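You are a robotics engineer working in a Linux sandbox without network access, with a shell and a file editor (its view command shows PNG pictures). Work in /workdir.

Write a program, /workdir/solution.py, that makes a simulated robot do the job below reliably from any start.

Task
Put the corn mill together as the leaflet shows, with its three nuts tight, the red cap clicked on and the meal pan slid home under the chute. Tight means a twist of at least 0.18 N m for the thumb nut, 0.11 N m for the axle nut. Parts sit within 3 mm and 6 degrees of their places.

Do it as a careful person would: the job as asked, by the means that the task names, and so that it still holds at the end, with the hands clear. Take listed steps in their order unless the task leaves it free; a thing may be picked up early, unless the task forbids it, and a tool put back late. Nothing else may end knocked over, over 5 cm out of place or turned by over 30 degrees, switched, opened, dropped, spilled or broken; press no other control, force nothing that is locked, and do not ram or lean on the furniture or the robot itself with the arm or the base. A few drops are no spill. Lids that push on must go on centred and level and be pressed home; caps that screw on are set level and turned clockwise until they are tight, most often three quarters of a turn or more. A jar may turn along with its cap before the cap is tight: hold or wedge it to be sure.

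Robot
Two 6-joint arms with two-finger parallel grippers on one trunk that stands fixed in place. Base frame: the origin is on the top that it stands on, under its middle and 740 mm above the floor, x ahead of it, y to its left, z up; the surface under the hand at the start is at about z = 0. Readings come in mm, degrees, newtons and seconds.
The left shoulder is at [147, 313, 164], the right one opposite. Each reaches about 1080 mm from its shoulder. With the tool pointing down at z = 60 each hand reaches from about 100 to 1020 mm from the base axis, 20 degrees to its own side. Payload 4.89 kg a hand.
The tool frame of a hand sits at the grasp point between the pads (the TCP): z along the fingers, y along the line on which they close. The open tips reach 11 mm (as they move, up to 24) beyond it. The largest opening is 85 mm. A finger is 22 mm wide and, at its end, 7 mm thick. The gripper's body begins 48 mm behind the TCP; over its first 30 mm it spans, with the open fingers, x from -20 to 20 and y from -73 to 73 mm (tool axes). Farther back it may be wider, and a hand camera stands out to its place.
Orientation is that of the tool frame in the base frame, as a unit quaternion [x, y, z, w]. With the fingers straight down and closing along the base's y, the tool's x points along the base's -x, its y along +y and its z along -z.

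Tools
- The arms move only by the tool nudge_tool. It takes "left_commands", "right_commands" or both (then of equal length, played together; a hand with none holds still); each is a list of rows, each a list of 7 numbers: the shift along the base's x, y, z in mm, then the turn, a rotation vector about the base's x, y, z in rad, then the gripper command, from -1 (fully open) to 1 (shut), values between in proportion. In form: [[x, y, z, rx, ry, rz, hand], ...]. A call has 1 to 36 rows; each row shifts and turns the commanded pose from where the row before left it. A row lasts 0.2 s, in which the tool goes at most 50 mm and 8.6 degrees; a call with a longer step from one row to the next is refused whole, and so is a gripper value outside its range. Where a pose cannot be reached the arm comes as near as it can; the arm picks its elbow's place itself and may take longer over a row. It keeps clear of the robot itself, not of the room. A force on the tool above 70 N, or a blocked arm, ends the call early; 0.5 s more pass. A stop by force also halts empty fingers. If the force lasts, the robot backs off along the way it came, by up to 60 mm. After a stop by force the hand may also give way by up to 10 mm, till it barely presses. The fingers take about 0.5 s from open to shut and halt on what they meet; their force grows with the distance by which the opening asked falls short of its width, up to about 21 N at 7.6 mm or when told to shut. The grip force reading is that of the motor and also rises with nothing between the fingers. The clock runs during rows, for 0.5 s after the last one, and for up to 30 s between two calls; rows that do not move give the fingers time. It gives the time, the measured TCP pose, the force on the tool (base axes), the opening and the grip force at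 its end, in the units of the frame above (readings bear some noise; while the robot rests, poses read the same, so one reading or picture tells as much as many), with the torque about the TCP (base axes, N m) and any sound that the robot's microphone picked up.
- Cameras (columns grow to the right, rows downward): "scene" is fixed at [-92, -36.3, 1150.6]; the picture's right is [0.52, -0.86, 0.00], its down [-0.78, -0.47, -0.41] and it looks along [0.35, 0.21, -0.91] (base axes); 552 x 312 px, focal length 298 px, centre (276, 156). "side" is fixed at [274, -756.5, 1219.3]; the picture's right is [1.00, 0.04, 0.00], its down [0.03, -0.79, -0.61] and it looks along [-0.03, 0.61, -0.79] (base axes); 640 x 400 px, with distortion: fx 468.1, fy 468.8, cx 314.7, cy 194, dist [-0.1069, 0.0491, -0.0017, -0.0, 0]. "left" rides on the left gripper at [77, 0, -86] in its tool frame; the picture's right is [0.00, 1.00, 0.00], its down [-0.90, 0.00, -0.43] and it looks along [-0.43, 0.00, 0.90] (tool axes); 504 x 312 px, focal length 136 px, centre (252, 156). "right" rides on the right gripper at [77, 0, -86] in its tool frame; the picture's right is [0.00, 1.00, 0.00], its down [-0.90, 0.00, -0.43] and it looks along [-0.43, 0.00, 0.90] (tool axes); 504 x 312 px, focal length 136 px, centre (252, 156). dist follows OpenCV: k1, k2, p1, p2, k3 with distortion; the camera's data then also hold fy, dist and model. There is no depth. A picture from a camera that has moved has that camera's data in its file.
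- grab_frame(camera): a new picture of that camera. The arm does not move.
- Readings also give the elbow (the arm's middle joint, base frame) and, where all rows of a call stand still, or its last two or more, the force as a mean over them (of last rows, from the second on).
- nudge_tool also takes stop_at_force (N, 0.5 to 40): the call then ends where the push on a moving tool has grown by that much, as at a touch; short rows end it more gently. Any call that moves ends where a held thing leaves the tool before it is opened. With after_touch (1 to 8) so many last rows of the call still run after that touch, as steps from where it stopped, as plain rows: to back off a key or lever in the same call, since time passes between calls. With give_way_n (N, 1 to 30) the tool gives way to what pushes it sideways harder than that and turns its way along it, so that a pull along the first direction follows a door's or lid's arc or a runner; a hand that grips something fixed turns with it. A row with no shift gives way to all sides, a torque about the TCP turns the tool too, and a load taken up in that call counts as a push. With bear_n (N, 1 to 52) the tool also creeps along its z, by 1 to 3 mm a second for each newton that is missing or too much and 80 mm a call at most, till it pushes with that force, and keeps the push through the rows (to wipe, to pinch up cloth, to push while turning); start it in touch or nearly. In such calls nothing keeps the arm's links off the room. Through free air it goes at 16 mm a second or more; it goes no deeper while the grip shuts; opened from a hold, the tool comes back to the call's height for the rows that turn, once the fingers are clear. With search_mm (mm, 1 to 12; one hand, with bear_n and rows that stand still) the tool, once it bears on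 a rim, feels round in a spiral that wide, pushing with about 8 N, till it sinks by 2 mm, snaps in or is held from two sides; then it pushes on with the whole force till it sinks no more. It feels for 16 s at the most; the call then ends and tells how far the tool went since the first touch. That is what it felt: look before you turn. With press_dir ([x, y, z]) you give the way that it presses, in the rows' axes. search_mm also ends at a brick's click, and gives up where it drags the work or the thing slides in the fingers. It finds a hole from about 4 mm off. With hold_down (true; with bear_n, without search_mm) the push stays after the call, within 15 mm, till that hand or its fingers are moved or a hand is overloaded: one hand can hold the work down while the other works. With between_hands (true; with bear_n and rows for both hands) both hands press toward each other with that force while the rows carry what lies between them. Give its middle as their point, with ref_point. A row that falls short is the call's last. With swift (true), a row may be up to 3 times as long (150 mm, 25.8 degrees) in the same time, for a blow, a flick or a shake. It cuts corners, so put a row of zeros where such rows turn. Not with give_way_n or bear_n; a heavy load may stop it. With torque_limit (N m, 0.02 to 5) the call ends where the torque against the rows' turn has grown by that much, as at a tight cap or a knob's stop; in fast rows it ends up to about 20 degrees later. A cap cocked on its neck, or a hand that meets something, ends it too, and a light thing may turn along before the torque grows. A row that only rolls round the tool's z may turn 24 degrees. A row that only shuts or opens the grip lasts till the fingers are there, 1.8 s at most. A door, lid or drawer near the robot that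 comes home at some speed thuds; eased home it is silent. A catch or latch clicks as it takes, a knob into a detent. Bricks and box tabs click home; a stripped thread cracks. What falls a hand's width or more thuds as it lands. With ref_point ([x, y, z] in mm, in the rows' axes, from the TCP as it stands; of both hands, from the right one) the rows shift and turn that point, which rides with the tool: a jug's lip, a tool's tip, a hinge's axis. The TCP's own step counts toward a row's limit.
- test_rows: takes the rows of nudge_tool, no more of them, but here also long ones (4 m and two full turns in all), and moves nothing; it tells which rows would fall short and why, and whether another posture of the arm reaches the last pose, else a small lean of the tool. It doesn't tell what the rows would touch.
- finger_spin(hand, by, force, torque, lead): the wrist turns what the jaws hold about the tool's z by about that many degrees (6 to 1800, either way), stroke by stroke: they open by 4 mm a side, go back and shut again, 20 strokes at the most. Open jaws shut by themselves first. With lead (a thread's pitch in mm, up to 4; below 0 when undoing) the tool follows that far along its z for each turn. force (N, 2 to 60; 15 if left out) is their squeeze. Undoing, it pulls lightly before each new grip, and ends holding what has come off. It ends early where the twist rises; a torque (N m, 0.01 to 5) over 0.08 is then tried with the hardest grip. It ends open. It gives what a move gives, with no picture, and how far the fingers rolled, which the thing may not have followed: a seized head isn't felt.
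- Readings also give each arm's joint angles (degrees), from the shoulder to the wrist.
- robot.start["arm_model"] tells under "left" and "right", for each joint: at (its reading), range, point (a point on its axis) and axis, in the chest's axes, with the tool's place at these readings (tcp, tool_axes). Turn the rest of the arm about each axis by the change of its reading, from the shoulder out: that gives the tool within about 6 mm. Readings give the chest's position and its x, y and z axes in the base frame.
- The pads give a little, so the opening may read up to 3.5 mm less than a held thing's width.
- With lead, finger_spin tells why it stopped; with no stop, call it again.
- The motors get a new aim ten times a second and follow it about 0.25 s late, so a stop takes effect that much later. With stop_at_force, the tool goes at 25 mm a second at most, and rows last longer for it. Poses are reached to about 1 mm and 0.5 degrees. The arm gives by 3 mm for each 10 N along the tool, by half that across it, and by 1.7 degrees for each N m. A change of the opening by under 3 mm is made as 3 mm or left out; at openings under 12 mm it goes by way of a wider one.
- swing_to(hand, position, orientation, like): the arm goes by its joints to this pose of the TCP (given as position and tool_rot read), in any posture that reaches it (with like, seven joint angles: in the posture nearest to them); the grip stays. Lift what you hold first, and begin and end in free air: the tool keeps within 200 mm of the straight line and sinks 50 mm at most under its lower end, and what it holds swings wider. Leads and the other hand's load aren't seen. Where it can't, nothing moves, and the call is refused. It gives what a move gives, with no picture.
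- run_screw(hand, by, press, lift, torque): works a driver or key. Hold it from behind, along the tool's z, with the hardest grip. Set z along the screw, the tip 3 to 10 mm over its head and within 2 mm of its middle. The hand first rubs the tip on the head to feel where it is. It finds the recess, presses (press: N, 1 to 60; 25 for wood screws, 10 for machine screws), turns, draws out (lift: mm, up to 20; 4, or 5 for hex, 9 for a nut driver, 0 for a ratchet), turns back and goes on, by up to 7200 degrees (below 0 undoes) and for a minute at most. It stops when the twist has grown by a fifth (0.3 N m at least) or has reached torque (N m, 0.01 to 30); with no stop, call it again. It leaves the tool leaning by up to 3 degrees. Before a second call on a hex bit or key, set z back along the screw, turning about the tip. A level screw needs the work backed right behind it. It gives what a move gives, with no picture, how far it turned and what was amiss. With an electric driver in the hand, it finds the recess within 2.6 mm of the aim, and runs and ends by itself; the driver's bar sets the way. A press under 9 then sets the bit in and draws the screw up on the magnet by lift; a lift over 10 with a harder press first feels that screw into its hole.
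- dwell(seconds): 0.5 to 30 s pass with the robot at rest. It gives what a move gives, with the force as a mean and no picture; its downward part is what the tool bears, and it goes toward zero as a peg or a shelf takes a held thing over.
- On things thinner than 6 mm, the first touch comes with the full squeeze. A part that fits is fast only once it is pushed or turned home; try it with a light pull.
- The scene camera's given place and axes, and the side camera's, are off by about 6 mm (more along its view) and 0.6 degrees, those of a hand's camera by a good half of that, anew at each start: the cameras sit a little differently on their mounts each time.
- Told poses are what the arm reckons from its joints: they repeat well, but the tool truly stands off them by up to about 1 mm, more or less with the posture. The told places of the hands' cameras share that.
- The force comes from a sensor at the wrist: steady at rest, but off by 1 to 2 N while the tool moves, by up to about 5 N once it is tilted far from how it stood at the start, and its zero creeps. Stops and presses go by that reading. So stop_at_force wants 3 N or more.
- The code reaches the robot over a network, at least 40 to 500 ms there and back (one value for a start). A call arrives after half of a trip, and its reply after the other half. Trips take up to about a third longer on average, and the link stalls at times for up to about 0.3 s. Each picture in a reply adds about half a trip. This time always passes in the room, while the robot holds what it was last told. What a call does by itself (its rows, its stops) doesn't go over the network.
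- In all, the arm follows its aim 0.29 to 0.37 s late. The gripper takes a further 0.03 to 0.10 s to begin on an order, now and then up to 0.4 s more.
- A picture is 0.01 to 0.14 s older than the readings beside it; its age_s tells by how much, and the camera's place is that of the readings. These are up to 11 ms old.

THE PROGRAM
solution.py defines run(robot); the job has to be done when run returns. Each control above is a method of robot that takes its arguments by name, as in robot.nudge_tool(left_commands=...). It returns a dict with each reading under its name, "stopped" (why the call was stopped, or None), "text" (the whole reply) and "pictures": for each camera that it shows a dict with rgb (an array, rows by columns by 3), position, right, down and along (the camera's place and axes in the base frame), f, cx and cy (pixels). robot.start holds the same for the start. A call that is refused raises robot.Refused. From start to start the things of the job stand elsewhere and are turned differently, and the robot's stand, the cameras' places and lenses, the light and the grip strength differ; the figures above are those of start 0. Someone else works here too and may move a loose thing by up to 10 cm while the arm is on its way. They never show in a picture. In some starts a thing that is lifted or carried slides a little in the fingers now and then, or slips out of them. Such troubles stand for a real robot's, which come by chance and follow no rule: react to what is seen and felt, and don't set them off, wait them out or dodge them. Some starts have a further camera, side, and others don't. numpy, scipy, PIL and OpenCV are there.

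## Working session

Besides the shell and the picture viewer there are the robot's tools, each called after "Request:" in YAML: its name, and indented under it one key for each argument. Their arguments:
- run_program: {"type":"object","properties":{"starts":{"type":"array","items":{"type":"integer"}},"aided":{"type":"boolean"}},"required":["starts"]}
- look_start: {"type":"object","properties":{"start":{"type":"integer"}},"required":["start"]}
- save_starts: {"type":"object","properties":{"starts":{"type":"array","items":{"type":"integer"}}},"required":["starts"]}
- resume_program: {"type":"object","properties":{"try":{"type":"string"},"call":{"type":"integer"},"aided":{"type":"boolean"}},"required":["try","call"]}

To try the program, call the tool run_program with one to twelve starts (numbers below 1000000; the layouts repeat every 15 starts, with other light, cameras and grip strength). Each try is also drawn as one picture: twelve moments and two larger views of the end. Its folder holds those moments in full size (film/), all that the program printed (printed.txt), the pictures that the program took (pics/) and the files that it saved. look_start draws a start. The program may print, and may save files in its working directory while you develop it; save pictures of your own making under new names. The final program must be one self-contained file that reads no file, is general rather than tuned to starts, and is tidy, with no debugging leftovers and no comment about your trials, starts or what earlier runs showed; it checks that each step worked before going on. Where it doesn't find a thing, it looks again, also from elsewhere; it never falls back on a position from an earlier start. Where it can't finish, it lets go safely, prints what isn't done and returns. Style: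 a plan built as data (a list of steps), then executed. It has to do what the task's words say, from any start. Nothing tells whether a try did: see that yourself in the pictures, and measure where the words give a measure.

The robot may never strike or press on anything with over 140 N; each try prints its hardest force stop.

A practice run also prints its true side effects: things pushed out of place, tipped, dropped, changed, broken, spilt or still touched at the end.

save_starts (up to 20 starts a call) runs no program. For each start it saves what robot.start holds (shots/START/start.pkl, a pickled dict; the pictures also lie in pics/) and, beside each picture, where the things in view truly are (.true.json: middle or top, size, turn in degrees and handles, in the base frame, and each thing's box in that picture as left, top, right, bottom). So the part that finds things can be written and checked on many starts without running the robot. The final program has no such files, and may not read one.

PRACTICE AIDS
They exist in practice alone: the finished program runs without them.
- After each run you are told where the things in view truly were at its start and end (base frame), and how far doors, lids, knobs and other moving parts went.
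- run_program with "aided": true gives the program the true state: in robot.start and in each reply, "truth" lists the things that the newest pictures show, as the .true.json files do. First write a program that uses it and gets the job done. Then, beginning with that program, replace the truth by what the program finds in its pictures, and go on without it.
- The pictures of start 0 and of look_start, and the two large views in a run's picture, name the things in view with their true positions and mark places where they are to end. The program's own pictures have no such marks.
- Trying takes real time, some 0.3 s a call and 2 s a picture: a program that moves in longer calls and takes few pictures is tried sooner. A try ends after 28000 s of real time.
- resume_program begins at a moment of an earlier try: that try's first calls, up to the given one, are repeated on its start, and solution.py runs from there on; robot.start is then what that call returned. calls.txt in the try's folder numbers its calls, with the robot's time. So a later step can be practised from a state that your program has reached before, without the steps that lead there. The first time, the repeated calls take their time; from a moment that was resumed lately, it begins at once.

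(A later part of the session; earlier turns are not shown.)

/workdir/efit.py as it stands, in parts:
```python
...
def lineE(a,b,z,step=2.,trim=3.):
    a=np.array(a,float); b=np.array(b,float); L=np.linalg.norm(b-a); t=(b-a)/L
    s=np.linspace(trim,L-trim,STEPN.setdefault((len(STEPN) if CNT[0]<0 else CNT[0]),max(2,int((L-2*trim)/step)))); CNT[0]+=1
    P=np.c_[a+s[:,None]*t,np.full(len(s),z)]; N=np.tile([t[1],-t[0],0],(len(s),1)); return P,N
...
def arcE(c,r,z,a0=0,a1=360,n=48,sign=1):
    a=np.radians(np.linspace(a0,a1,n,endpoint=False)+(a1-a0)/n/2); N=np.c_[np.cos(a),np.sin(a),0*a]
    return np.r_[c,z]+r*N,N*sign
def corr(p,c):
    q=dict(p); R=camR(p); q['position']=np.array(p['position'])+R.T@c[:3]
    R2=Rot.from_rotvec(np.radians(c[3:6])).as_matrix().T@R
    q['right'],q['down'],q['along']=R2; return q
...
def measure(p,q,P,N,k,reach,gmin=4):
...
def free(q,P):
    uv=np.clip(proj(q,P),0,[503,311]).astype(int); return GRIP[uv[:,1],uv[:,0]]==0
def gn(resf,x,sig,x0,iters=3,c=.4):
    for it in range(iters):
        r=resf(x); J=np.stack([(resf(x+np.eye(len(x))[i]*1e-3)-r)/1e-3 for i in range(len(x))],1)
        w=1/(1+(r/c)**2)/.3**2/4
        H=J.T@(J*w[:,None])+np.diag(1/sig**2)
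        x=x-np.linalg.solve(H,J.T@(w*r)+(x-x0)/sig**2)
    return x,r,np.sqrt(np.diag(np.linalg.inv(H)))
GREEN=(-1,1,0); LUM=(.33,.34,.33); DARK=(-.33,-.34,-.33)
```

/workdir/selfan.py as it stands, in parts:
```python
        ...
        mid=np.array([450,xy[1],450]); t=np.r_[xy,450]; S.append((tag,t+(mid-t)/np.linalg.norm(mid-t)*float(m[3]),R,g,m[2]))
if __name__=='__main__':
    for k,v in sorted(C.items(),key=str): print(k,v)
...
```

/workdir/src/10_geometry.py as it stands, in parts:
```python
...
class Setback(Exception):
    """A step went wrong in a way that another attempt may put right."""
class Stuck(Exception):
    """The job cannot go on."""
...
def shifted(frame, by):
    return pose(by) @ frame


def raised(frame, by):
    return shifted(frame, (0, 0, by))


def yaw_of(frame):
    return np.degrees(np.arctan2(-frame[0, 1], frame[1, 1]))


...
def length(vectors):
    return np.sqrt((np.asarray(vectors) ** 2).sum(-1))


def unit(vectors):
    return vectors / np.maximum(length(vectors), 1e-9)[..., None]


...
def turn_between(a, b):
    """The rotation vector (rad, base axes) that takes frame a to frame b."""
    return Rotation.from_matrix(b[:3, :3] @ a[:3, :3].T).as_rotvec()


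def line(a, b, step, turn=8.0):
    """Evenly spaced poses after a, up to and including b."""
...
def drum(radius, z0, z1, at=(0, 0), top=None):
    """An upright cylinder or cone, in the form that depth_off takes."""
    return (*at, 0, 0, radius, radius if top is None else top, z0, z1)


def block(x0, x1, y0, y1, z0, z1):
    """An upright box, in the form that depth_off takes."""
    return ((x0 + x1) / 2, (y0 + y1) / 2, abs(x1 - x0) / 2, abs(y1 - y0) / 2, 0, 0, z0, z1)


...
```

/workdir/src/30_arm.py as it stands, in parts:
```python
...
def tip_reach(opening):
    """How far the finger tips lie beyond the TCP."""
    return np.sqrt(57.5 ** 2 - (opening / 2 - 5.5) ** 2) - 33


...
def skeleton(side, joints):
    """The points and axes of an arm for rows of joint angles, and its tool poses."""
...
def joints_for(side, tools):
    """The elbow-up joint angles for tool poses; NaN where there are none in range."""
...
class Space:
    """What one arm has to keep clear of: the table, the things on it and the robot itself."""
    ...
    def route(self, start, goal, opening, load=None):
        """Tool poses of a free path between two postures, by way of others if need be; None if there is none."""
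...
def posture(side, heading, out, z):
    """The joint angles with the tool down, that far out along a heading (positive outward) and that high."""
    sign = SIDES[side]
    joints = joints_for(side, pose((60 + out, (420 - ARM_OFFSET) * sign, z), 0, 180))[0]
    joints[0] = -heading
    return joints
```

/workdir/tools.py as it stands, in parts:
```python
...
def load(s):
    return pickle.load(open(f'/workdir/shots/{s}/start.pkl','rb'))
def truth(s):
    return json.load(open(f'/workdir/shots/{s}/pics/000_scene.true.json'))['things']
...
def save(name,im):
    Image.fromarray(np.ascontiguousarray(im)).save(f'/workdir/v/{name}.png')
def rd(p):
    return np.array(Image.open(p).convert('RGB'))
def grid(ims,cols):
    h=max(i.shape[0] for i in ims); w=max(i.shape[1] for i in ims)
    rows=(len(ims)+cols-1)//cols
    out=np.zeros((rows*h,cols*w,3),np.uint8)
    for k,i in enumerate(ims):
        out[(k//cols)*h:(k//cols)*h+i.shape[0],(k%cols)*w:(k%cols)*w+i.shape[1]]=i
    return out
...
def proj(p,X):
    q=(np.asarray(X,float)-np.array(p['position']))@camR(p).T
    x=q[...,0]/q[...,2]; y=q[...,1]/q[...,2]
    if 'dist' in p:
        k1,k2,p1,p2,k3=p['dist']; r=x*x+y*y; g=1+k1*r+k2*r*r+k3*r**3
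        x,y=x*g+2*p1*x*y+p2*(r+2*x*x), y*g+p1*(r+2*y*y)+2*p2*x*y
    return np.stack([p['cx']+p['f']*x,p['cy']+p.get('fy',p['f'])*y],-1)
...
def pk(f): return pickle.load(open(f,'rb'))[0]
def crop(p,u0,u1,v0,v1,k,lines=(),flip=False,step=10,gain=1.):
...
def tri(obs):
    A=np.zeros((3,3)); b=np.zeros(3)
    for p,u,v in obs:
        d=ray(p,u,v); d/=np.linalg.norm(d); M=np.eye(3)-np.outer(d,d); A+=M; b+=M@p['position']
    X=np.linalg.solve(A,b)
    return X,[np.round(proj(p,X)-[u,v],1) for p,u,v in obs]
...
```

```bash
cd /workdir; python -c "
from tools import *
for t in truth(0): print(t)
print(json.load(open('shots/0/pics/000_scene.true.json')).keys())
"; cat solution.py; ls runs/008_start14; head -c 1500 runs/008_start14/printed.txt
```

```text
{'name': 'thrust ring', 'centre': [404.0, 208.0, 4.0], 'size': [28.0, 27.0, 8.0], 'yaw': 159.0, 'tilt': 0, 'foot_top_z': [0.0, 8.0], 'box': [284, 145, 291, 152]}
{'name': 'square drive sleeve', 'centre': [405.0, 29.0, 50.0], 'size': [30.0, 29.0, 100.0], 'yaw': -20.0, 'tilt': 0, 'foot_top_z': [0.0, 100.0], 'box': [321, 157, 331, 172]}
{'name': 'cone burr', 'centre': [42.0, 580.0, 12.0], 'size': [52.0, 52.0, 24.0], 'yaw': -32.0, 'tilt': 0, 'foot_top_z': [0.0, 24.0], 'box': [160, 168, 170, 180]}
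{'name': 'feed worm', 'centre': [92.0, 226.0, 19.0], 'size': [35.0, 35.0, 38.0], 'yaw': -26.0, 'tilt': 0, 'foot_top_z': [0.0, 38.0], 'box': [238, 201, 248, 212]}
{'name': 'burr ring', 'centre': [253.0, 459.0, 6.0], 'size': [204.0, 94.0, 12.0], 'yaw': -106.0, 'tilt': 0, 'foot_top_z': [0.0, 12.0]}
{'name': 'corn hopper', 'centre': [494.0, -139.0, 28.0], 'size': [204.0, 100.0, 55.0], 'yaw': -166.0, 'tilt': 0, 'foot_top_z': [0.0, 55.0], 'box': [359, 149, 386, 194]}
{'name': 'stud spacer', 'centre': [183.0, 0.0, 4.0], 'size': [20.0, 19.0, 8.0], 'yaw': 69.0, 'tilt': 0, 'foot_top_z': [0.0, 8.0]}
{'name': 'spacing collar', 'centre': [191.0, 292.0, 8.0], 'size': [32.0, 32.0, 16.0], 'yaw': -46.0, 'tilt': 0, 'foot_top_z': [0.0, 16.0]}
{'name': 'mill crank', 'centre': [442.0, 479.0, 29.0], 'size': [192.0, 38.0, 58.0], 'yaw': 18.0, 'tilt': 0, 'foot_top_z': [0.0, 59.0], 'box': [235, 92, 248, 133]}
{'name': 'crank grip', 'centre': [78.0, -215.0, 20.0], 'size': [27.0, 27.0, 40.0], 'yaw': -32.0, 'tilt': 0, 'foot_top_z': [0.0, 40.0], 'box': [339, 268, 348, 276]}
{'name': 'meal pan', 'centre': [280.0, -275.0, 16.0], 'size': [56.0, 66.0, 32.0], 'yaw': 132.0, 'tilt': 0, 'foot_top_z': [0.0, 32.0], 'box': [371, 221, 392, 242]}
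{'name': 'thumb nut', 'centre': [264.0, 299.0, 8.0], 'size': [28.0, 28.0, 15.0], 'yaw': -78.0, 'tilt': 0, 'foot_top_z': [0.0, 15.0], 'box': [249, 160, 255, 167]}
{'name': 'thumb nut', 'centre': [169.0, -255.0, 8.0], 'size': [28.0, 28.0, 15.0], 'yaw': -39.0, 'tilt': 0, 'foot_top_z': [0.0, 15.0], 'box': [360, 252, 368, 260]}
{'name': 'grip cap', 'centre': [270.0, 2.0, 7.0], 'size': [18.0, 18.0, 14.0], 'yaw': 57.0, 'tilt': 0, 'foot_top_z': [0.0, 14.0]}
{'name': 'axle nut', 'centre': [367.0, 115.0, 10.0], 'size': [34.0, 34.0, 20.0], 'yaw': 155.0, 'tilt': 0, 'foot_top_z': [0.0, 20.0], 'box': [298, 161, 306, 170]}
{'name': 'leaflet', 'centre': [570.0, 202.0, 133.0], 'size': [420.0, 193.0, 265.0], 'yaw': -87.0, 'tilt': 0, 'foot_top_z': [0.0, 265.0], 'box': [256, 53, 372, 158]}
dict_keys(['time_s', 'things'])
import numpy as np, pickle, time
from scipy.spatial.transform import Rotation as Rot
R0=np.diag([-1.,1,-1])
CAM_P=np.array([77.,0,-86])
def rz(a): return Rot.from_euler('z',a,degrees=True).as_matrix()
def ry(a): return Rot.from_euler('y',a,degrees=True).as_matrix()
def rx(a): return Rot.from_euler('x',a,degrees=True).as_matrix()
class Bot:
    def __init__(s,robot):
        s.r=robot; s.last=robot.start; s.g={'left':-1,'right':-1}; s.n=0
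    def pose(s,h):
        return np.array(s.last[h+'_position'],float), Rot.from_quat(s.last[h+'_tool_rot']).as_matrix()
    def rows(s,h,rows,**k):
        s.last=s.r.nudge_tool(**{h+'_commands':[[float(x) for x in r] for r in rows]},**k)
        return s.last
    def move(s,h,p,R=None,g=None,step=45,**k):
        p0,Ra=s.pose(h)
        if R is None: R=Ra
        if g is not None: s.g[h]=g
        d=np.array(p,float)-p0; w=Rot.from_matrix(R@Ra.T).as_rotvec()
        n=int(max(1,np.ceil(np.linalg.norm(d)/step),np.ceil(np.linalg.norm(w)/0.14)))
        row=list(d/n)+list(w/n)+[s.g[h]]
        while n>0:
            m=min(n,36); s.rows(h,[row]*m,**k); n-=m
            if s.last['stopped']: print('STOP',s.last['stopped']); break
        return s.last
    def pic(s,cam,name=None):
        r=s.r.grab_frame(camera=cam)
        p=r['pictures'][cam]
        if name: pickle.dump((p,{k:v for k,v in r.items() if k!='pictures'}),open(f'{name}.pkl','wb'))
        return p
def run(robot):
    b=Bot(robot); m=np.array([308.9,-70.3,0])
    b.move('right',[420,-420,420],R0); b.move('left',[420,420,420],R0)
    for h,home in (('left',[420,420,420]),('right',[420,-420,420])):
        b.move(h,m+[0,0,260],R0,g=1-2*4/85)
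        for name,x,y,z,psi in (('table',-60,100,0,0),('plate',-65,52,10,0),('rail',-85,30,16,0),('ear',0,66,80,90),('stud',0,87,118,90),('axle',0,0,186,90)):
            if h=='right': y=-y
            else: psi=-psi
            if name=='table': x=-20; y=y*1.7
            R=rz(psi)@R0
            if name in('plate','rail'): R=rz(0)@R0
            b.move(h,m+[x,y,260],R); b.move(h,m+[x,y,z+24+12],R)
            r=b.rows(h,[[0,0,-2,0,0,0,b.g[h]]]*12,stop_at_force=3)
            print(h,name,np.round(np.array(r[h+'_position'])-m-[0,0,24.2],1),r[h+'_contact_force'],bool(r['stopped']),r[h+'_gripper_width'])
            b.move(h,m+[x,y,260],R)
        b.move(h,home,R0)
calls.txt
film
film.png
pics
printed.txt
solution.py
left table [-20.  170.4  11.9] [0.0, -0.1, 0.3] True 3.6
left plate [-64.9  52.2  13.5] [0.3, 0.6, 0.8] True 3.6
left rail [-85.5  29.9  16.9] [0.0, 0.0, 0.5] True 3.6
left ear [ 0.2 65.9 79.9] [0.0, 0.0, 0.6] True 3.6
left stud [  0.3  86.8 116.3] [0.1, -0.4, 0.2] True 3.6
left axle [  0.6   0.3 185.4] [0.3, -0.1, 0.6] True 3.6
right table [ -19.2 -170.    -0.4] [-0.3, -0.5, 1.8] True 4.0
right plate [-64.2 -52.8  11.7] [-0.6, -0.3, -0.5] True 4.0
right rail [-84.8 -31.1  15.8] [-0.6, -0.8, 0.4] True 4.3
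right ear [  0.6 -66.2  79.8] [-0.4, -0.1, 1.5] True 4.0
right stud [  0.2 -86.6 115.1] [0.2, -0.7, 1.5] True 4.3
right axle [-8.000e-01  1.000e-01  1.851e+02] [-0.6, -1.9, 1.2] True 4.0
```

View /workdir/runs/009_start0/pics/000_scene.png

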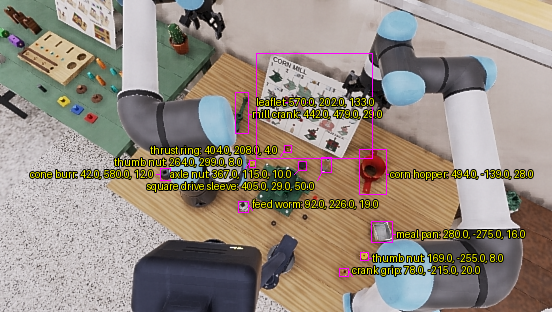

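View /workdir/runs/009_start0/pics/000_right.png

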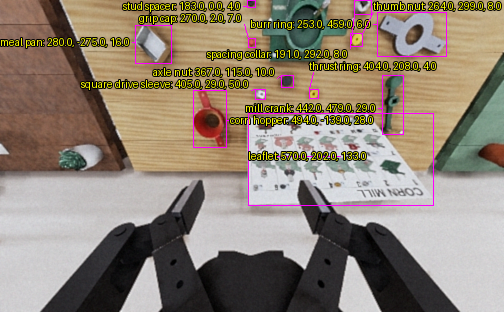

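```bash
cd /workdir; ls v; python -c "
from tools import *
for s in range(15):
    p=load(s); print(s, list(p['pictures'].keys()), len(truth(s)))
"; cat runs/008_start14/calls.txt | head -20
```

```text
a.png
0 ['scene', 'right', 'left', 'side'] 16
1 ['scene', 'right', 'left', 'side'] 16
2 ['scene', 'right', 'left', 'side'] 16
3 ['scene', 'right', 'left', 'side'] 16
4 ['scene', 'right', 'left', 'side'] 16
5 ['scene', 'right', 'left', 'side'] 16
6 ['scene', 'right', 'left', 'side'] 16
7 ['scene', 'right', 'left', 'side'] 16
8 ['scene', 'right', 'left', 'side'] 16
9 ['scene', 'right', 'left', 'side'] 16
10 ['scene', 'right', 'left', 'side'] 16
11 ['scene', 'right', 'left', 'side'] 16
12 ['scene', 'right', 'left', 'side'] 16
13 ['scene', 'right', 'left', 'side'] 16
14 ['scene', 'right', 'left', 'side'] 16
1 1.9 s nudge_tool
2 3.7 s nudge_tool
3 7.0 s nudge_tool
4 8.6 s nudge_tool
5 10.3 s nudge_tool
6 11.5 s nudge_tool
7 13.3 s nudge_tool
8 14.7 s nudge_tool
9 16.5 s nudge_tool
10 18.5 s nudge_tool
11 20.3 s nudge_tool
12 21.3 s nudge_tool
13 23.1 s nudge_tool
14 25.3 s nudge_tool
15 27.0 s nudge_tool
16 30.2 s nudge_tool
17 31.9 s nudge_tool
18 34.2 s nudge_tool
19 35.7 s nudge_tool
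20 36.7 s nudge_tool
```

```bash
cd /workdir; cat > lay.py <<'E'
from tools import *
def all_truth(s):
    T={}
    out=[]
    for f in sorted(glob.glob(f'/workdir/shots/{s}/pics/*.true.json')):
        for t in json.load(open(f))['things']:
            if not any(t['name']==u['name'] and np.allclose(t['centre'],u['centre'],atol=2) for u in out): out.append(t)
    return out
if __name__=='__main__':
    ims=[]
    for s in range(15):
        T=all_truth(s); k=.3; im=np.full((270,440,3),255,np.uint8)
        P=lambda x,y:(int(220-y*k),int(230-x*k))
        for y in (420,-420): cv2.circle(im,P(60,y),int(76*k),(0,0,0),1); cv2.circle(im,P(60,y),int(265*k),(200,200,200),1)
        cv2.circle(im,P(0,0),int(55*k),(0,0,0),1)
        for t in T:
            c=t['centre']; sz=t['size']
            b=cv2.boxPoints(((c[0],c[1]),(sz[0],sz[1]),t['yaw']))
            cv2.polylines(im,[np.array([P(*q) for q in b])],True,(200,0,0),1)
            cv2.putText(im,t['name'].split()[-1][:4] if 'nut' not in t['name'] and 'ring' not in t['name'] else t['name'][:4],P(c[0],c[1]),0,.35,(0,0,200),1)
        cv2.putText(im,f'{s} ({len(T)})',(5,15),0,.5,(0,0,0),1); cv2.rectangle(im,(0,0),(439,269),(0,0,0),1)
        ims.append(im)
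    save('a',grid(ims,4))
E
python lay.py
```

```text
(no output)
```

View /workdir/v/a.png

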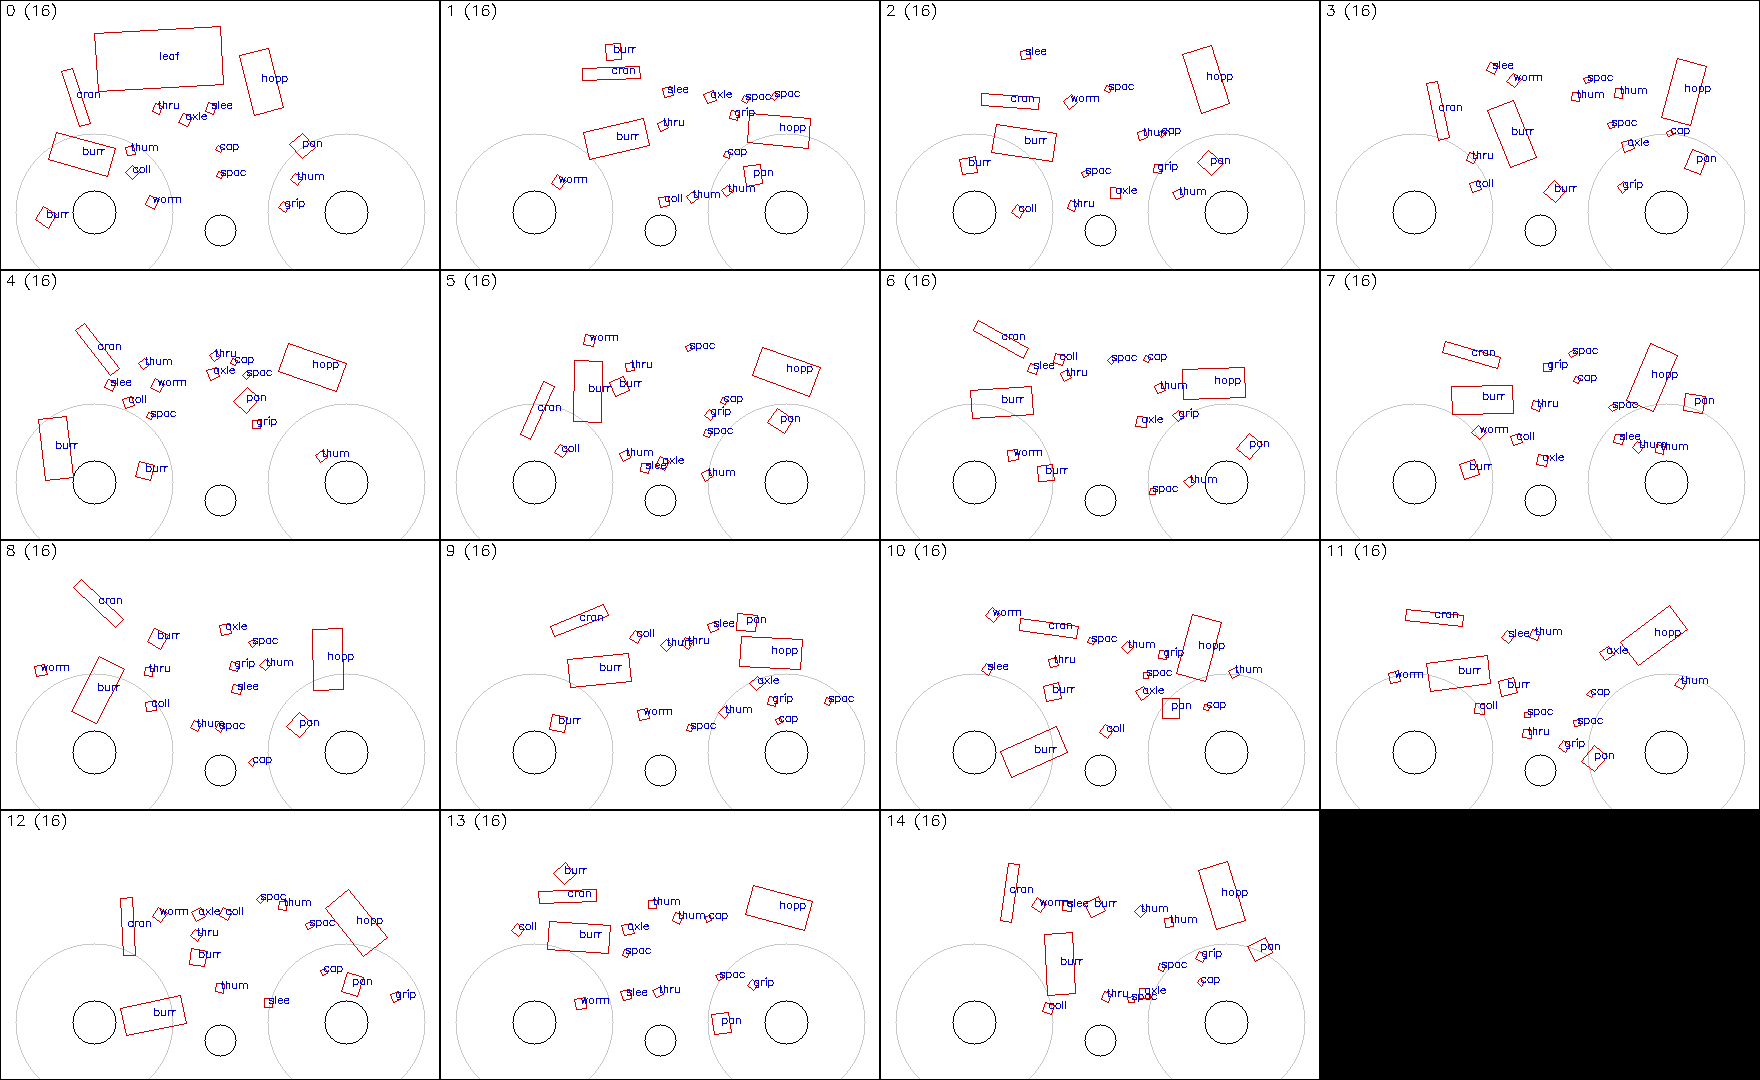

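```bash
cd /workdir; cat > t1.py <<'E'
from efit import *
X=pickle.load(open('millfit.pkl','rb')); CAL={'left':X[24:30],'right':X[35:41]}
d='runs/005_start14/'
ims=[]
for k in (0,1):
    p,r=pickle.load(open(d+f'p_mill_crank_9_{k}.pkl','rb')); t=[t for t in r['truth'] if t['name']=='mill crank'][0]; print(t)
    p=corr(p,CAL['left']); c=proj(p,t['centre']).astype(int)
    ims.append(crop(p,max(0,c[0]-110),c[0]+110,max(0,c[1]-110),c[1]+110,4,step=1000,gain=1.6))
save('a',grid(ims,2))
E
python t1.py
```

```text
{'name': 'mill crank', 'centre': [539.0, 269.0, 29.0], 'size': [192.0, 38.0, 58.0], 'yaw': 173.0, 'tilt': 0, 'foot_top_z': [0.0, 59.0]}
{'name': 'mill crank', 'centre': [539.0, 269.0, 29.0], 'size': [192.0, 38.0, 58.0], 'yaw': 173.0, 'tilt': 0, 'foot_top_z': [0.0, 59.0]}
```

View /workdir/v/a.png

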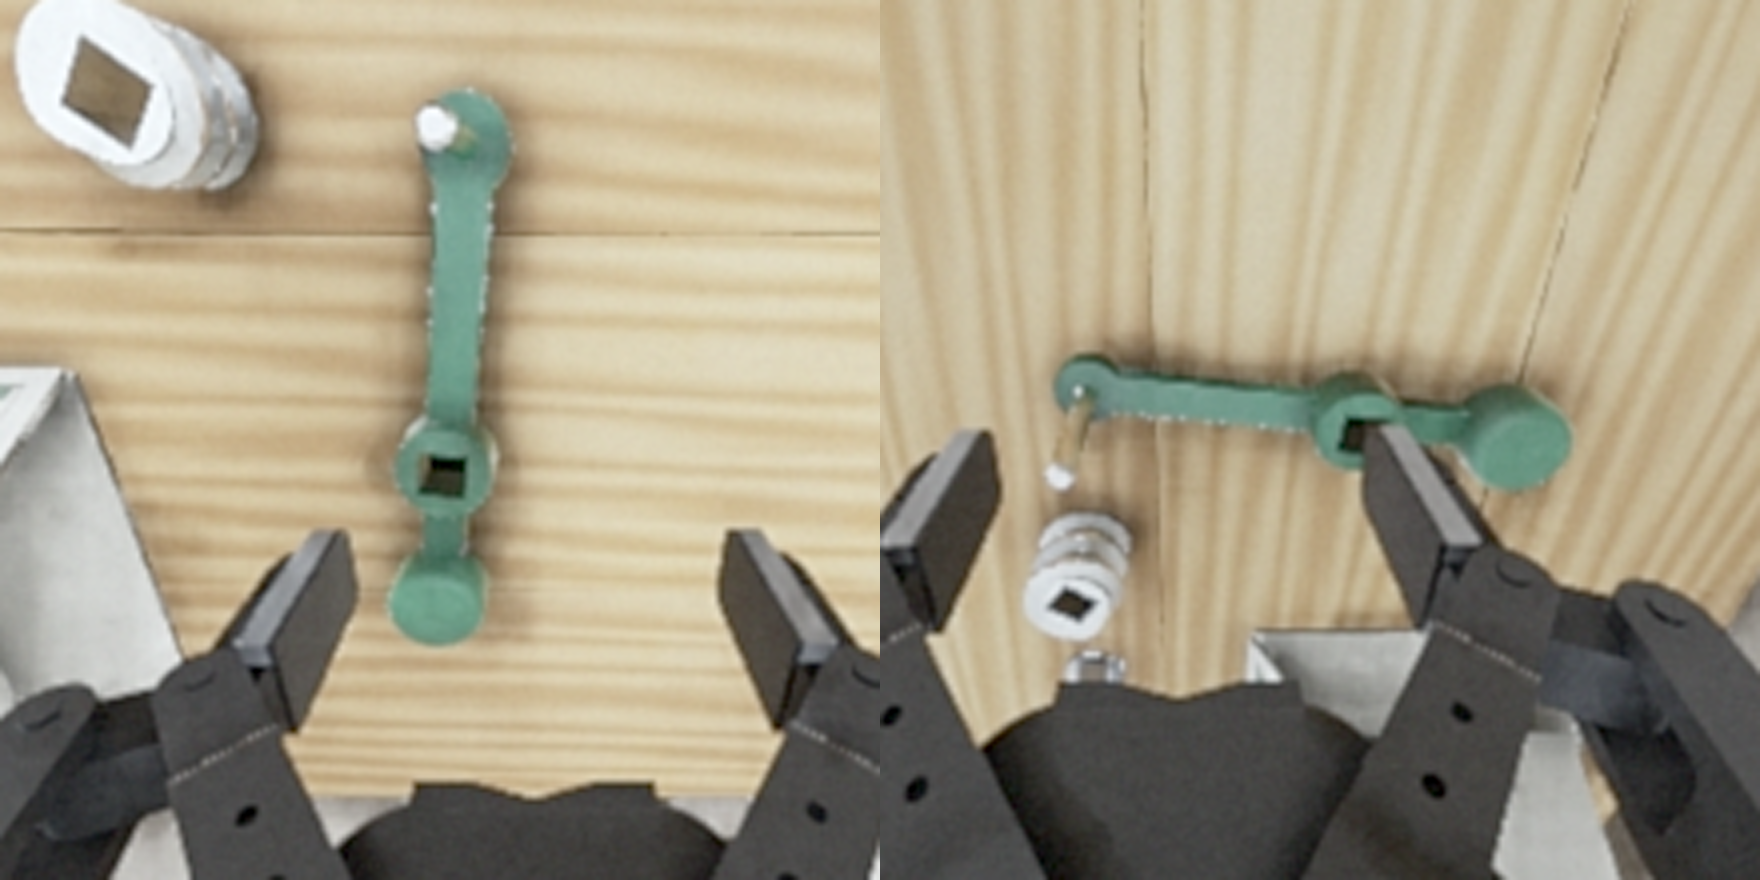

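```bash
cd /workdir; cat > t1.py <<'E'
from efit import *
np.set_printoptions(suppress=True,linewidth=150)
X=pickle.load(open('millfit.pkl','rb')); CAL={'left':X[24:30],'right':X[35:41]}
d='runs/005_start14/'
ps=[corr(pk(d+f'p_mill_crank_9_{k}.pkl'),CAL['left']) for k in (0,1)]
cs=[]
for p in ps:
    c=proj(p,[539,269,29]).astype(int); cs.append((max(0,c[0]-110),max(0,c[1]-110)))
def T(a,b): return tri([(ps[0],cs[0][0]+a[0]/4,cs[0][1]+a[1]/4),(ps[1],cs[1][0]+(b[0]-880)/4,cs[1][1]+b[1]/4)])
for n,a,b in (('pin',(436,125),(1060,476)),('hub',(443,476),(1360,432)),('cw',(436,606),(1522,447)),('boss',(467,150),(1084,385))): print(n,T(a,b))
def sq(a,z,sign):
    c=[(-a,-a),(a,-a),(a,a),(-a,a)]; E=[lineE(c[i],c[(i+1)%4],z,.7,1.5) for i in range(4)]
    return np.vstack([e[0] for e in E]),np.vstack([e[1] for e in E])*sign
def f(d):
    hr,hz,sa,cx,cr,cz,px,br,bz,aw,az,pz,pr=d
    return [(*arcE((0,0),hr,hz,40,140,20),GREEN),(*arcE((0,0),hr,hz,220,320,20),GREEN),(*sq(sa,hz,-1),LUM),(*arcE((cx,0),cr,cz,40,320),GREEN),(*arcE((px,0),br,bz,-130,130),GREEN),
      (*lineE((25,-aw),(100,-aw),az),GREEN),(*lineE((100,aw),(25,aw),az),GREEN),(*arcE((px,0),pr,pz,n=20),(-.5,0,1))]
h=T((443,476),(1360,432))[0]; pn=T((436,125),(1060,476))[0]
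x=np.r_[h[:2],np.degrees(np.arctan2(*(pn-h)[1::-1])),18,20,8.3,-45,18,26,112,15,8,10,8,58,4]; x0=x.copy(); sig=np.full(len(x),4.)
def W(P,x,o=1): return P@Rot.from_euler('z',x[2],degrees=True).as_matrix().T+np.array([x[0],x[1],0])*o
def mod(x): CNT[0]=0; return f(x[3:])
for reach in (4,3,2,1.5,1.2,1.2):
    S=[]
    for p in ps:
        for ei,(P,N,k) in enumerate(mod(x)):
            Pw,Nw=W(P,x),W(N,x,0); uv,n,ok,g=measure(p,p,Pw,Nw,k,reach,6); v=p['position']-Pw
            ok&=free(p,Pw)&((v*Nw).sum(1)/v[:,2]<.1)
            S.append((p,ei,ok,uv[ok],n[ok]))
    def resf(x):
        E=mod(x); return np.concatenate([((proj(p,W(E[ei][0][ok],x))-uv)*n).sum(1) for p,ei,ok,uv,n in S if ok.any()])
    x,r,sd=gn(resf,x,sig,x0,3,reach/4)
print(x[:3]); print(dict(zip('hr,hz,sa,cx,cr,cz,px,br,bz,aw,az,pz,pr'.split(','),zip(x[3:].round(1).tolist(),sd[3:].round(1).tolist()))),np.median(abs(r)))
E
python t1.py
```

```text
pin (array([455.75476528, 278.78481776,  58.78295696]), [array([-0. ,  0.2]), array([-0.1, -0. ])])
hub (array([555.48542717, 266.06414937,  18.85493132]), [array([ 0.1, -0.2]), array([0.2, 0.1])])
cw (array([617.01637204, 257.65603885,  15.72867157]), [array([-0.1,  0.6]), array([-0.6, -0.3])])
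boss (array([455.30493054, 279.0232158 ,   6.50078591]), [array([ 0.4, -1.3]), array([0.9, 0.3])])
[555.34499955 266.38759321 173.00619938]
{'hr': (16.4, 0.2), 'hz': (20.5, 0.5), 'sa': (7.5, 0.2), 'cx': (-57.5, 0.9), 'cr': (18.1, 0.3), 'cz': (22.2, 1.0), 'px': (101.1, 0.4), 'br': (12.5, 0.2), 'bz': (8.7, 0.9), 'aw': (8.1, 0.1), 'az': (9.6, 0.5), 'pz': (58.4, 0.8), 'pr': (4.8, 0.4)} 0.18184119258857706
```

```bash
cd /workdir; mkdir -p dev; cat > src/20_parts.py <<'E'


# ---------------------------------------------------------------- the mill and its parts

@dataclass(eq=False)
class Kind:
    """A sort of thing; its origin lies on its axis, at its foot."""
    name: str
    solids: list
    period: float = 0.0

    def __post_init__(self):
        x, y, half_x, half_y, r0, r1, z0, z1 = np.array(self.solids, float).T
        self.height = z1.max()
        self.radius = (np.hypot(abs(x) + half_x, abs(y) + half_y) + np.maximum(r0, r1)).max()
        self.extent = np.hypot(self.radius, self.height)


@dataclass(eq=False)
class Thing:
    kind: Kind
    pose: np.ndarray
    doubt: float = 1.0


STUD_SPAN = 88.0
MILL = Kind("mill", [block(-111.5, 54.5, -74.5, 74.5, 0, 10), drum(46.5, 10, 66), block(-13.5, 13.5, 40, 101.3, 64, 80),
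                     block(-13.5, 13.5, -101.3, -40, 64, 80), block(-69, -40, -14, 14, 50, 69), drum(3.5, 66, 185.5),
                     drum(3, 80, 116, (0, STUD_SPAN)), drum(3, 80, 116, (0, -STUD_SPAN)), drum(46.5, 66, 81)], 360)
LEAFLET = Kind("leaflet", [block(-97, 97, -210, 210, 0, 265)], 360)
PAN = Kind("meal pan", [block(-28, 28, -33, 33, 0, 32)], 180)
THRUST_RING = Kind("thrust ring", [drum(14, 0, 8)])
SLEEVE = Kind("square drive sleeve", [drum(15, 0, 4), block(-8, 8, -8, 8, 0, 100)], 90)
CONE = Kind("cone burr", [drum(26, 0, 24, top=17)], 90)
WORM = Kind("feed worm", [drum(17.5, 0, 38)], 90)
BURR_RING = Kind("burr ring", [drum(47, 0, 12), block(-102, 102, -14, 14, 0, 12)], 180)
HOPPER = Kind("corn hopper", [drum(30, 0, 55, top=50), block(-102, 102, -14, 14, 0, 5)], 180)
SPACER = Kind("stud spacer", [drum(10, 0, 8)])
THUMB_NUT = Kind("thumb nut", [drum(14, 0, 15)])
COLLAR = Kind("spacing collar", [drum(16, 0, 16)], 90)
CRANK = Kind("mill crank", [drum(16.5, 0, 20), drum(19, 0, 22, (-60.5, 0)), block(-60, 100, -8, 8, 0, 9),
                            drum(12.5, 0, 9, (100, 0)), drum(4.5, 9, 58.5, (100, 0))], 360)
AXLE_NUT = Kind("axle nut", [drum(17, 0, 20)])
GRIP = Kind("crank grip", [drum(13.5, 0, 40)])
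CAP = Kind("grip cap", [drum(9, 0, 14)])
E
cat > src/40_robot.py <<'E'


# ---------------------------------------------------------------- driving an arm

ROWS_A_CALL = 36


class Arm:
    """One arm with its hand: what it reads and its basic moves."""

    def __init__(self, robot, side, readings):
        self.robot, self.side, self.readings = robot, side, readings
        self.opening = self.width

    @property
    def pose(self):
        frame = pose(self.readings[f"{self.side}_position"])
        frame[:3, :3] = Rotation.from_quat(self.readings[f"{self.side}_tool_rot"]).as_matrix()
        return frame

    @property
    def joints(self):
        return np.array(self.readings[f"{self.side}_joint angles"], float)[[0, 1, 3, 4, 5, 6]]

    @property
    def width(self):
        return self.readings[f"{self.side}_gripper_width"]

    @property
    def force(self):
        return np.array(self.readings[f"{self.side}_contact_force"], float)

    def call(self, control, **arguments):
        try:
            reply = getattr(self.robot, control)(**arguments)
        except self.robot.Refused as refusal:
            raise Setback(f"{control} was refused: {refusal}") from refusal
        self.readings.update(reply)
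        return reply

    def commands(self, start, poses):
        hand = float(np.clip(1 - 2 * self.opening / FULL_OPENING, -1, 1))
        rows = [[*(b[:3, 3] - a[:3, 3]), *turn_between(a, b), hand] for a, b in zip([start, *poses], poses)]
        return np.array(rows).tolist()

    def follow(self, poses, **options):
        """Runs through the poses, a row each, and returns why it stopped early, if it did."""
        rows = self.commands(self.pose, poses)
        for first in range(0, len(rows), ROWS_A_CALL):
            reply = self.call("nudge_tool", **{f"{self.side}_commands": rows[first:first + ROWS_A_CALL]}, **options)
            if reply["stopped"]:
                return reply["stopped"]
        return None

    def move(self, goal, step=40.0, **options):
        return self.follow(line(self.pose, goal, step), **options)

    def stay(self, rows=1, **options):
        return self.follow([self.pose] * rows, **options)

    def open_to(self, opening):
        self.opening = opening
        return self.stay()

    def align(self, goal, within=0.25):
        """Comes down on a pose from the same side each time, which takes up the play in the joints."""
        outward = unit((goal[:3, 3] - [60, 420 * SIDES[self.side], 0]) * [1, 1, 0])
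        above = shifted(goal, 2 * np.cross(UP, outward) + 3 * UP)
        for _ in range(3):
            stopped = self.follow([*line(self.pose, above, 25), above, goal])
            if stopped or gap(self.pose, goal) < within:
                break
        return stopped
E
cat > build.py <<'E'
"""build.py [dev files...]: solution.py = src/*.py (+ dev files)"""
import glob,sys
s=''.join(open(f).read() for f in sorted(glob.glob('/workdir/src/*.py')))
for f in sys.argv[1:]: s+='\n\n'+open(f).read()
open('/workdir/solution.py','w').write(s); compile(s,'solution.py','exec'); print(len(s.splitlines()),'lines')
E
cat > dev/x_base.py <<'E'
import pickle, time
KINDS={k.name:k for k in (PAN,THRUST_RING,SLEEVE,CONE,WORM,BURR_RING,HOPPER,SPACER,THUMB_NUT,COLLAR,CRANK,AXLE_NUT,GRIP,CAP,LEAFLET)}
np.set_printoptions(suppress=True,precision=2,linewidth=160)
class X:
    def __init__(s,robot,mill):
        s.r=robot; s.rd=dict(robot.start); s.a={h:Arm(robot,h,s.rd) for h in SIDES}; s.m=pose((*mill,0)); s.truth=robot.start.get('truth',[]); s.n=0
    def pic(s,h,name):
        r=s.r.grab_frame(camera=h); s.truth=r.get('truth',[])
        pickle.dump((r['pictures'][h],dict(truth=s.truth,tool=s.a[h].pose if h in s.a else None,width=s.a[h].width if h in s.a else None)),open(f'{name}.pkl','wb'))
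    def tr(s,name):
        out=[t for t in s.truth if t['name']==name]
        for t in out: print('   truth',name,np.array(t['centre'])-s.m[:3,3],t['yaw'],t['tilt'],t['foot_top_z'])
        return out
    def travel(s,h,goal,z=260):
        a=s.a[h]; sp=Space(h,[Thing(MILL,s.m)],s.a[SIDES_OTHER[h]].joints)
        if a.pose[2,3]<z: a.move(raised(a.pose,z-a.pose[2,3]))
        g=raised(goal,max(0,z-goal[2,3]))
        path=sp.route(a.joints,joints_for(h,g)[0],a.opening)
        if path is None: raise Stuck(f'no route {h} {g[:3,3]} {joints_for(h,g)}')
        st=a.follow(path)
        if st: print('STOP',st)
        if length(a.pose[:3,3]-g[:3,3])>3: print('short',a.pose[:3,3]-g[:3,3])
    def park(s,h):
        s.travel(h,skeleton(h,posture(h,35,400,380))['tool'][0])
    def show(s,h,tag,st=None):
        a=s.a[h]; print(f"[{s.rd['clock']:.0f}]",tag,a.pose[:3,3]-s.m[:3,3],'F',a.force,'T',s.rd[h+'_torque'],'w',a.width,s.rd[h+'_gripper_force'],'|',st or '',s.rd.get('sound') or '')
    def pick(s,h,xy,yaw,w,low,extra=16):
        a=s.a[h]; g=pose((*xy,tip_reach(w)+low),yaw,180); a.opening=min(85,w+extra)
        s.travel(h,g); a.align(raised(g,max(40,0))); st=a.move(g,5,stop_at_force=5); s.show(h,'down',st)
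        a.open_to(0); s.show(h,'shut'); off=a.pose[2,3]
        st=a.move(raised(g,30),10); a.stay(3); s.show(h,'lifted',st); return off
    def down(s,h,z,f=4,step=3):
        a=s.a[h]; st=a.move(raised(a.pose,z-a.pose[2,3]),step,stop_at_force=f); s.show(h,f'to {z:.1f}',st); return st
    def release(s,h,w):
        a=s.a[h]; a.open_to(w); print('   ',s.rd['text'][-200:].replace('\n',' ')); s.show(h,'open'); 
E
cat > dev/x1.py <<'E'
def run(robot):
    x=X(robot,(308.9,-70.3)); m=x.m
    for t in x.truth: print(t['name'],t['centre'],t['yaw'])
    x.park('left'); x.park('right')
    print(x.rd['text'])
E
python build.py dev/x_base.py dev/x1.py; python -c "
from tools import *
for t in truth(14): print(t['name'],t['centre'],t['yaw'],t['size'])"; grep -i -n "leaflet" runs/00[58]_start14/printed.txt | head -3
```

```text
513 lines
thrust ring [144.0, -22.0, 4.0] 157.0 [28.0, 27.0, 8.0]
square drive sleeve [445.0, 110.0, 50.0] 84.0 [30.0, 29.0, 100.0]
cone burr [444.0, 17.0, 12.0] 25.0 [52.0, 52.0, 24.0]
feed worm [449.0, 203.0, 19.0] -36.0 [35.0, 35.0, 38.0]
burr ring [253.0, 133.0, 6.0] 3.0 [204.0, 94.0, 12.0]
corn hopper [482.0, -406.0, 28.0] 17.0 [204.0, 100.0, 55.0]
stud spacer [134.0, -104.0, 4.0] 95.0 [20.0, 19.0, 8.0]
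stud spacer [242.0, -206.0, 4.0] 164.0 [20.0, 19.0, 8.0]
spacing collar [106.0, 172.0, 8.0] 72.0 [32.0, 32.0, 16.0]
mill crank [491.0, 301.0, 29.0] 172.0 [192.0, 38.0, 58.0]
crank grip [277.0, -338.0, 20.0] -119.0 [27.0, 27.0, 40.0]
meal pan [302.0, -534.0, 16.0] -153.0 [56.0, 66.0, 32.0]
thumb nut [392.0, -230.0, 8.0] 7.0 [28.0, 28.0, 15.0]
thumb nut [428.0, -134.0, 8.0] 136.0 [28.0, 28.0, 15.0]
grip cap [192.0, -336.0, 7.0] -129.0 [18.0, 18.0, 14.0]
axle nut [155.0, -149.0, 10.0] -176.0 [34.0, 34.0, 20.0]
```

```bash
cd /workdir; cat > dev/x1.py <<'E'
def run(robot):
    x=X(robot,(308.9,-70.3)); m=x.m; h='right'; a=x.a[h]
    x.park('left'); x.park('right')
    # pan
    x.travel(h,pose((302,-534,200),-63,180),200); x.pic(h,'pan0'); t=x.tr('meal pan')[0]
    P=pose((*t['centre'][:2],0),t['yaw']+90); G=pose((-18,0,tip_reach(56)+14),0,180)
    g=P@G; x.pick(h,g[:2,3],yaw_of(g),56,14,14); x.pic(h,'pan1'); x.tr('meal pan')
    goal=m@pose((-90,0,10))@G
    x.travel(h,goal); a.move(raised(goal,45)); a.align(raised(goal,12)); x.pic(h,'pan2'); x.tr('meal pan')
    x.down(h,goal[2,3]-3,3,1.5); x.pic(h,'pan3'); x.tr('meal pan')
    a.move(raised(a.pose,0.8))
    st=a.move(shifted(a.pose,(30,0,0)),2,stop_at_force=4); x.show(h,'slid',st); x.pic(h,'pan4'); x.tr('meal pan')
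    x.release(h,68); a.move(raised(a.pose,60)); x.pic(h,'pan5'); x.tr('meal pan')
    # ring
    x.travel(h,pose((144,-22,200),180,180),200); x.pic(h,'ring0'); t=x.tr('thrust ring')[0]
    off=x.pick(h,t['centre'][:2],-150,28,1.5); x.pic(h,'ring1'); x.tr('thrust ring')
    goal=m@pose((0,0,185.5+off),-90,180)
    x.travel(h,goal); a.align(raised(goal,4)); x.show(h,'over'); x.pic(h,'ring2'); x.tr('thrust ring')
    st=x.down(h,120+off)
    if st:
        st=a.stay(3,bear_n=8,search_mm=4); x.show(h,'search',st); print(x.rd['text']); x.down(h,120+off)
    x.pic(h,'ring3'); x.tr('thrust ring')
    x.release(h,40); x.pic(h,'ring4'); x.tr('thrust ring'); a.move(raised(a.pose,90)); x.pic(h,'ring5'); x.tr('thrust ring')
E
python build.py dev/x_base.py dev/x1.py
```

```text
531 lines
```

Request:
run_program:
  starts: [14]
  aided: true

```text
start 14: the program ran to its end; ended at 86 s after 53 calls; force stops 0; side effects: none; picture: runs/010_start14/film.png
truly, at the start (base frame, mm): thrust ring middle [144.0, -22.0, 4.0], turned 157.0 degrees; square drive sleeve middle [445.0, 110.0, 50.0], turned 84.0 degrees; cone burr middle [444.0, 17.0, 12.0], turned 25.0 degrees; feed worm middle [449.0, 203.0, 19.0], turned -36.0 degrees; burr ring middle [253.0, 133.0, 6.0], turned 3.0 degrees; corn hopper middle [482.0, -406.0, 28.0], turned 17.0 degrees; stud spacer middle [134.0, -104.0, 4.0], turned 95.0 degrees; stud spacer middle [242.0, -206.0, 4.0], turned 164.0 degrees; spacing collar middle [106.0, 172.0, 8.0], turned 72.0 degrees; mill crank middle [491.0, 301.0, 29.0], turned 172.0 degrees; crank grip middle [277.0, -338.0, 20.0], turned -119.0 degrees; meal pan middle [302.0, -534.0, 16.0], turned -153.0 degrees; thumb nut middle [392.0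, -230.0, 8.0], turned 7.0 degrees; thumb nut middle [428.0, -134.0, 8.0], turned 136.0 degrees; grip cap middle [192.0, -336.0, 7.0], turned -129.0 degrees; axle nut middle [155.0, -149.0, 10.0], turned -176.0 degrees
truly, at the end (base frame, mm): thrust ring middle [310.0, -70.0, 67.0], turned -141.0 degrees; square drive sleeve middle [445.0, 110.0, 50.0], turned 84.0 degrees; cone burr middle [444.0, 17.0, 12.0], turned 25.0 degrees; feed worm middle [449.0, 203.0, 19.0], turned -36.0 degrees; burr ring middle [253.0, 133.0, 6.0], turned 3.0 degrees; corn hopper middle [482.0, -406.0, 28.0], turned 17.0 degrees; stud spacer middle [134.0, -104.0, 4.0], turned 95.0 degrees; stud spacer middle [242.0, -206.0, 4.0], turned 164.0 degrees; spacing collar middle [106.0, 172.0, 8.0], turned 72.0 degrees; mill crank middle [491.0, 301.0, 29.0], turned 172.0 degrees; crank grip middle [277.0, -338.0, 20.0], turned -119.0 degrees; meal pan middle [210.0, -70.0, 47.0], turned -88.0 degrees; thumb nut middle [392.0, -230.0, 8.0], turned 7.0 degrees; thumb nut middle [428.0, -134.0, 8.0], turned 136.0 degrees; grip cap middle [192.0, -336.0, 7.0], turned -129.0 degrees; axle nut middle [155.0, -149.0, 10.0], turned -176.0 degrees
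0.0, 32.0]
[17] down [ -15.1 -447.9   34.4] F [-0.2 -0.9  0.1] T [0.12, -0.02, 0.01] w 69.8 0.0 |  
[19] shut [ -15.  -447.9   34.7] F [ 0.  -0.2  0. ] T [0.05, -0.02, 0.0] w 56.2 33.3 |  
[22] lifted [ -15.1 -447.5   63.2] F [ 0.  -0.6 -0.9] T [0.09, 0.0, -0.01] w 56.2 33.9 |  
   truth meal pan [  -6.9 -463.7   45. ] -153.0 0 [29.0, 61.0]
   truth meal pan [-97.9   0.3  53. ] -90.0 55 [17.0, 90.0]
[36] to 40.9 [-109.8   -0.3   55.6] F [-1.9  0.   1.9] T [0.01, -0.02, -0.01] w 56.2 34.1 | stopped in row 2 (right hand): the force on the tool changed by as much as was asked; the commanded pose now lies on the row's line, as far along as the tool got 
   truth meal pan [-97.9   0.3  53. ] -90.0 55 [17.0, 89.0]
[38] slid [-109.4   -0.4   56.5] F [-0.7 -0.2  0.7] T [0.03, -0.02, -0.01] w 56.2 33.6 | stopped in row 2 (right hand): the force on the tool changed by as much as was asked; the commanded pose now lies on the row's line, as far along as the tool got 
   truth meal pan [-97.9   0.3  54. ] -90.0 54 [18.0, 90.0]
     right_elbow: [47.2, -423.9, 589.0] right joints allow a turn about the tool's z of: [120.0, -220.0] chest position: [-0.1, -0.2, 164.0] chest axes: [[1.0, 0.0, 0.0], [0.0, 1.0, 0.0], [0.0, 0.0, 1.0]]
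[39] open [-109.4   -0.4   56.5] F [-0.1 -0.5  0.4] T [0.06, -0.01, -0.01] w 68.0 0.1 |  
   truth meal pan [-98.9   0.3  47. ] -88.0 59 [10.0, 83.0]
   truth thrust ring [-164.9   48.3    4. ] 157.0 0 [0.0, 8.0]
[57] down [-165.2   48.3   25.4] F [-0.6 -0.4  0.5] T [0.06, -0.06, 0.01] w 43.9 0.1 |  
[58] shut [-165.2   48.3   25.4] F [-0.8 -0.3  0.5] T [0.03, -0.07, 0.01] w 28.1 34.1 |  
[61] lifted [-165.3   47.8   54.7] F [-0.3 -0.5 -0.3] T [0.07, -0.05, -0.01] w 28.1 33.6 |  
   truth thrust ring [-164.9   48.3   33. ] 157.0 0 [29.0, 37.0]
[77] over [  0.8   0.1 215.2] F [-0.8 -0.7  0.3] T [0.1, -0.11, 0.0] w 28.1 34.1 |  
   truth thrust ring [  1.1  -0.7 194. ] -143.0 0 [190.0, 198.0]
[83] to 145.4 [  0.6   0.3 145.1] F [-0.4  0.1  0.1] T [-0.01, -0.05, 0.0] w 28.1 34.0 |  
   truth thrust ring [  1.1   0.3 124. ] -143.0 0 [120.0, 128.0]
    ] right_elbow: [34.2, -431.0, 588.0] right joints allow a turn about the tool's z of: [40.0, -300.0] chest position: [-0.1, -0.2, 164.0] chest axes: [[1.0, 0.0, 0.0], [0.0, 1.0, 0.0], [0.0, 0.0, 1.0]]
[84] open [  0.6   0.3 145.2] F [-1.2 -0.1  0.6] T [0.0, -0.17, 0.0] w 39.6 0.0 |  
   truth thrust ring [ 1.1  0.3 67. ] -141.0 0 [63.0, 71.0]
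   truth thrust ring [ 1.1  0.3 67. ] -141.0 0 [63.0, 71.0]
```

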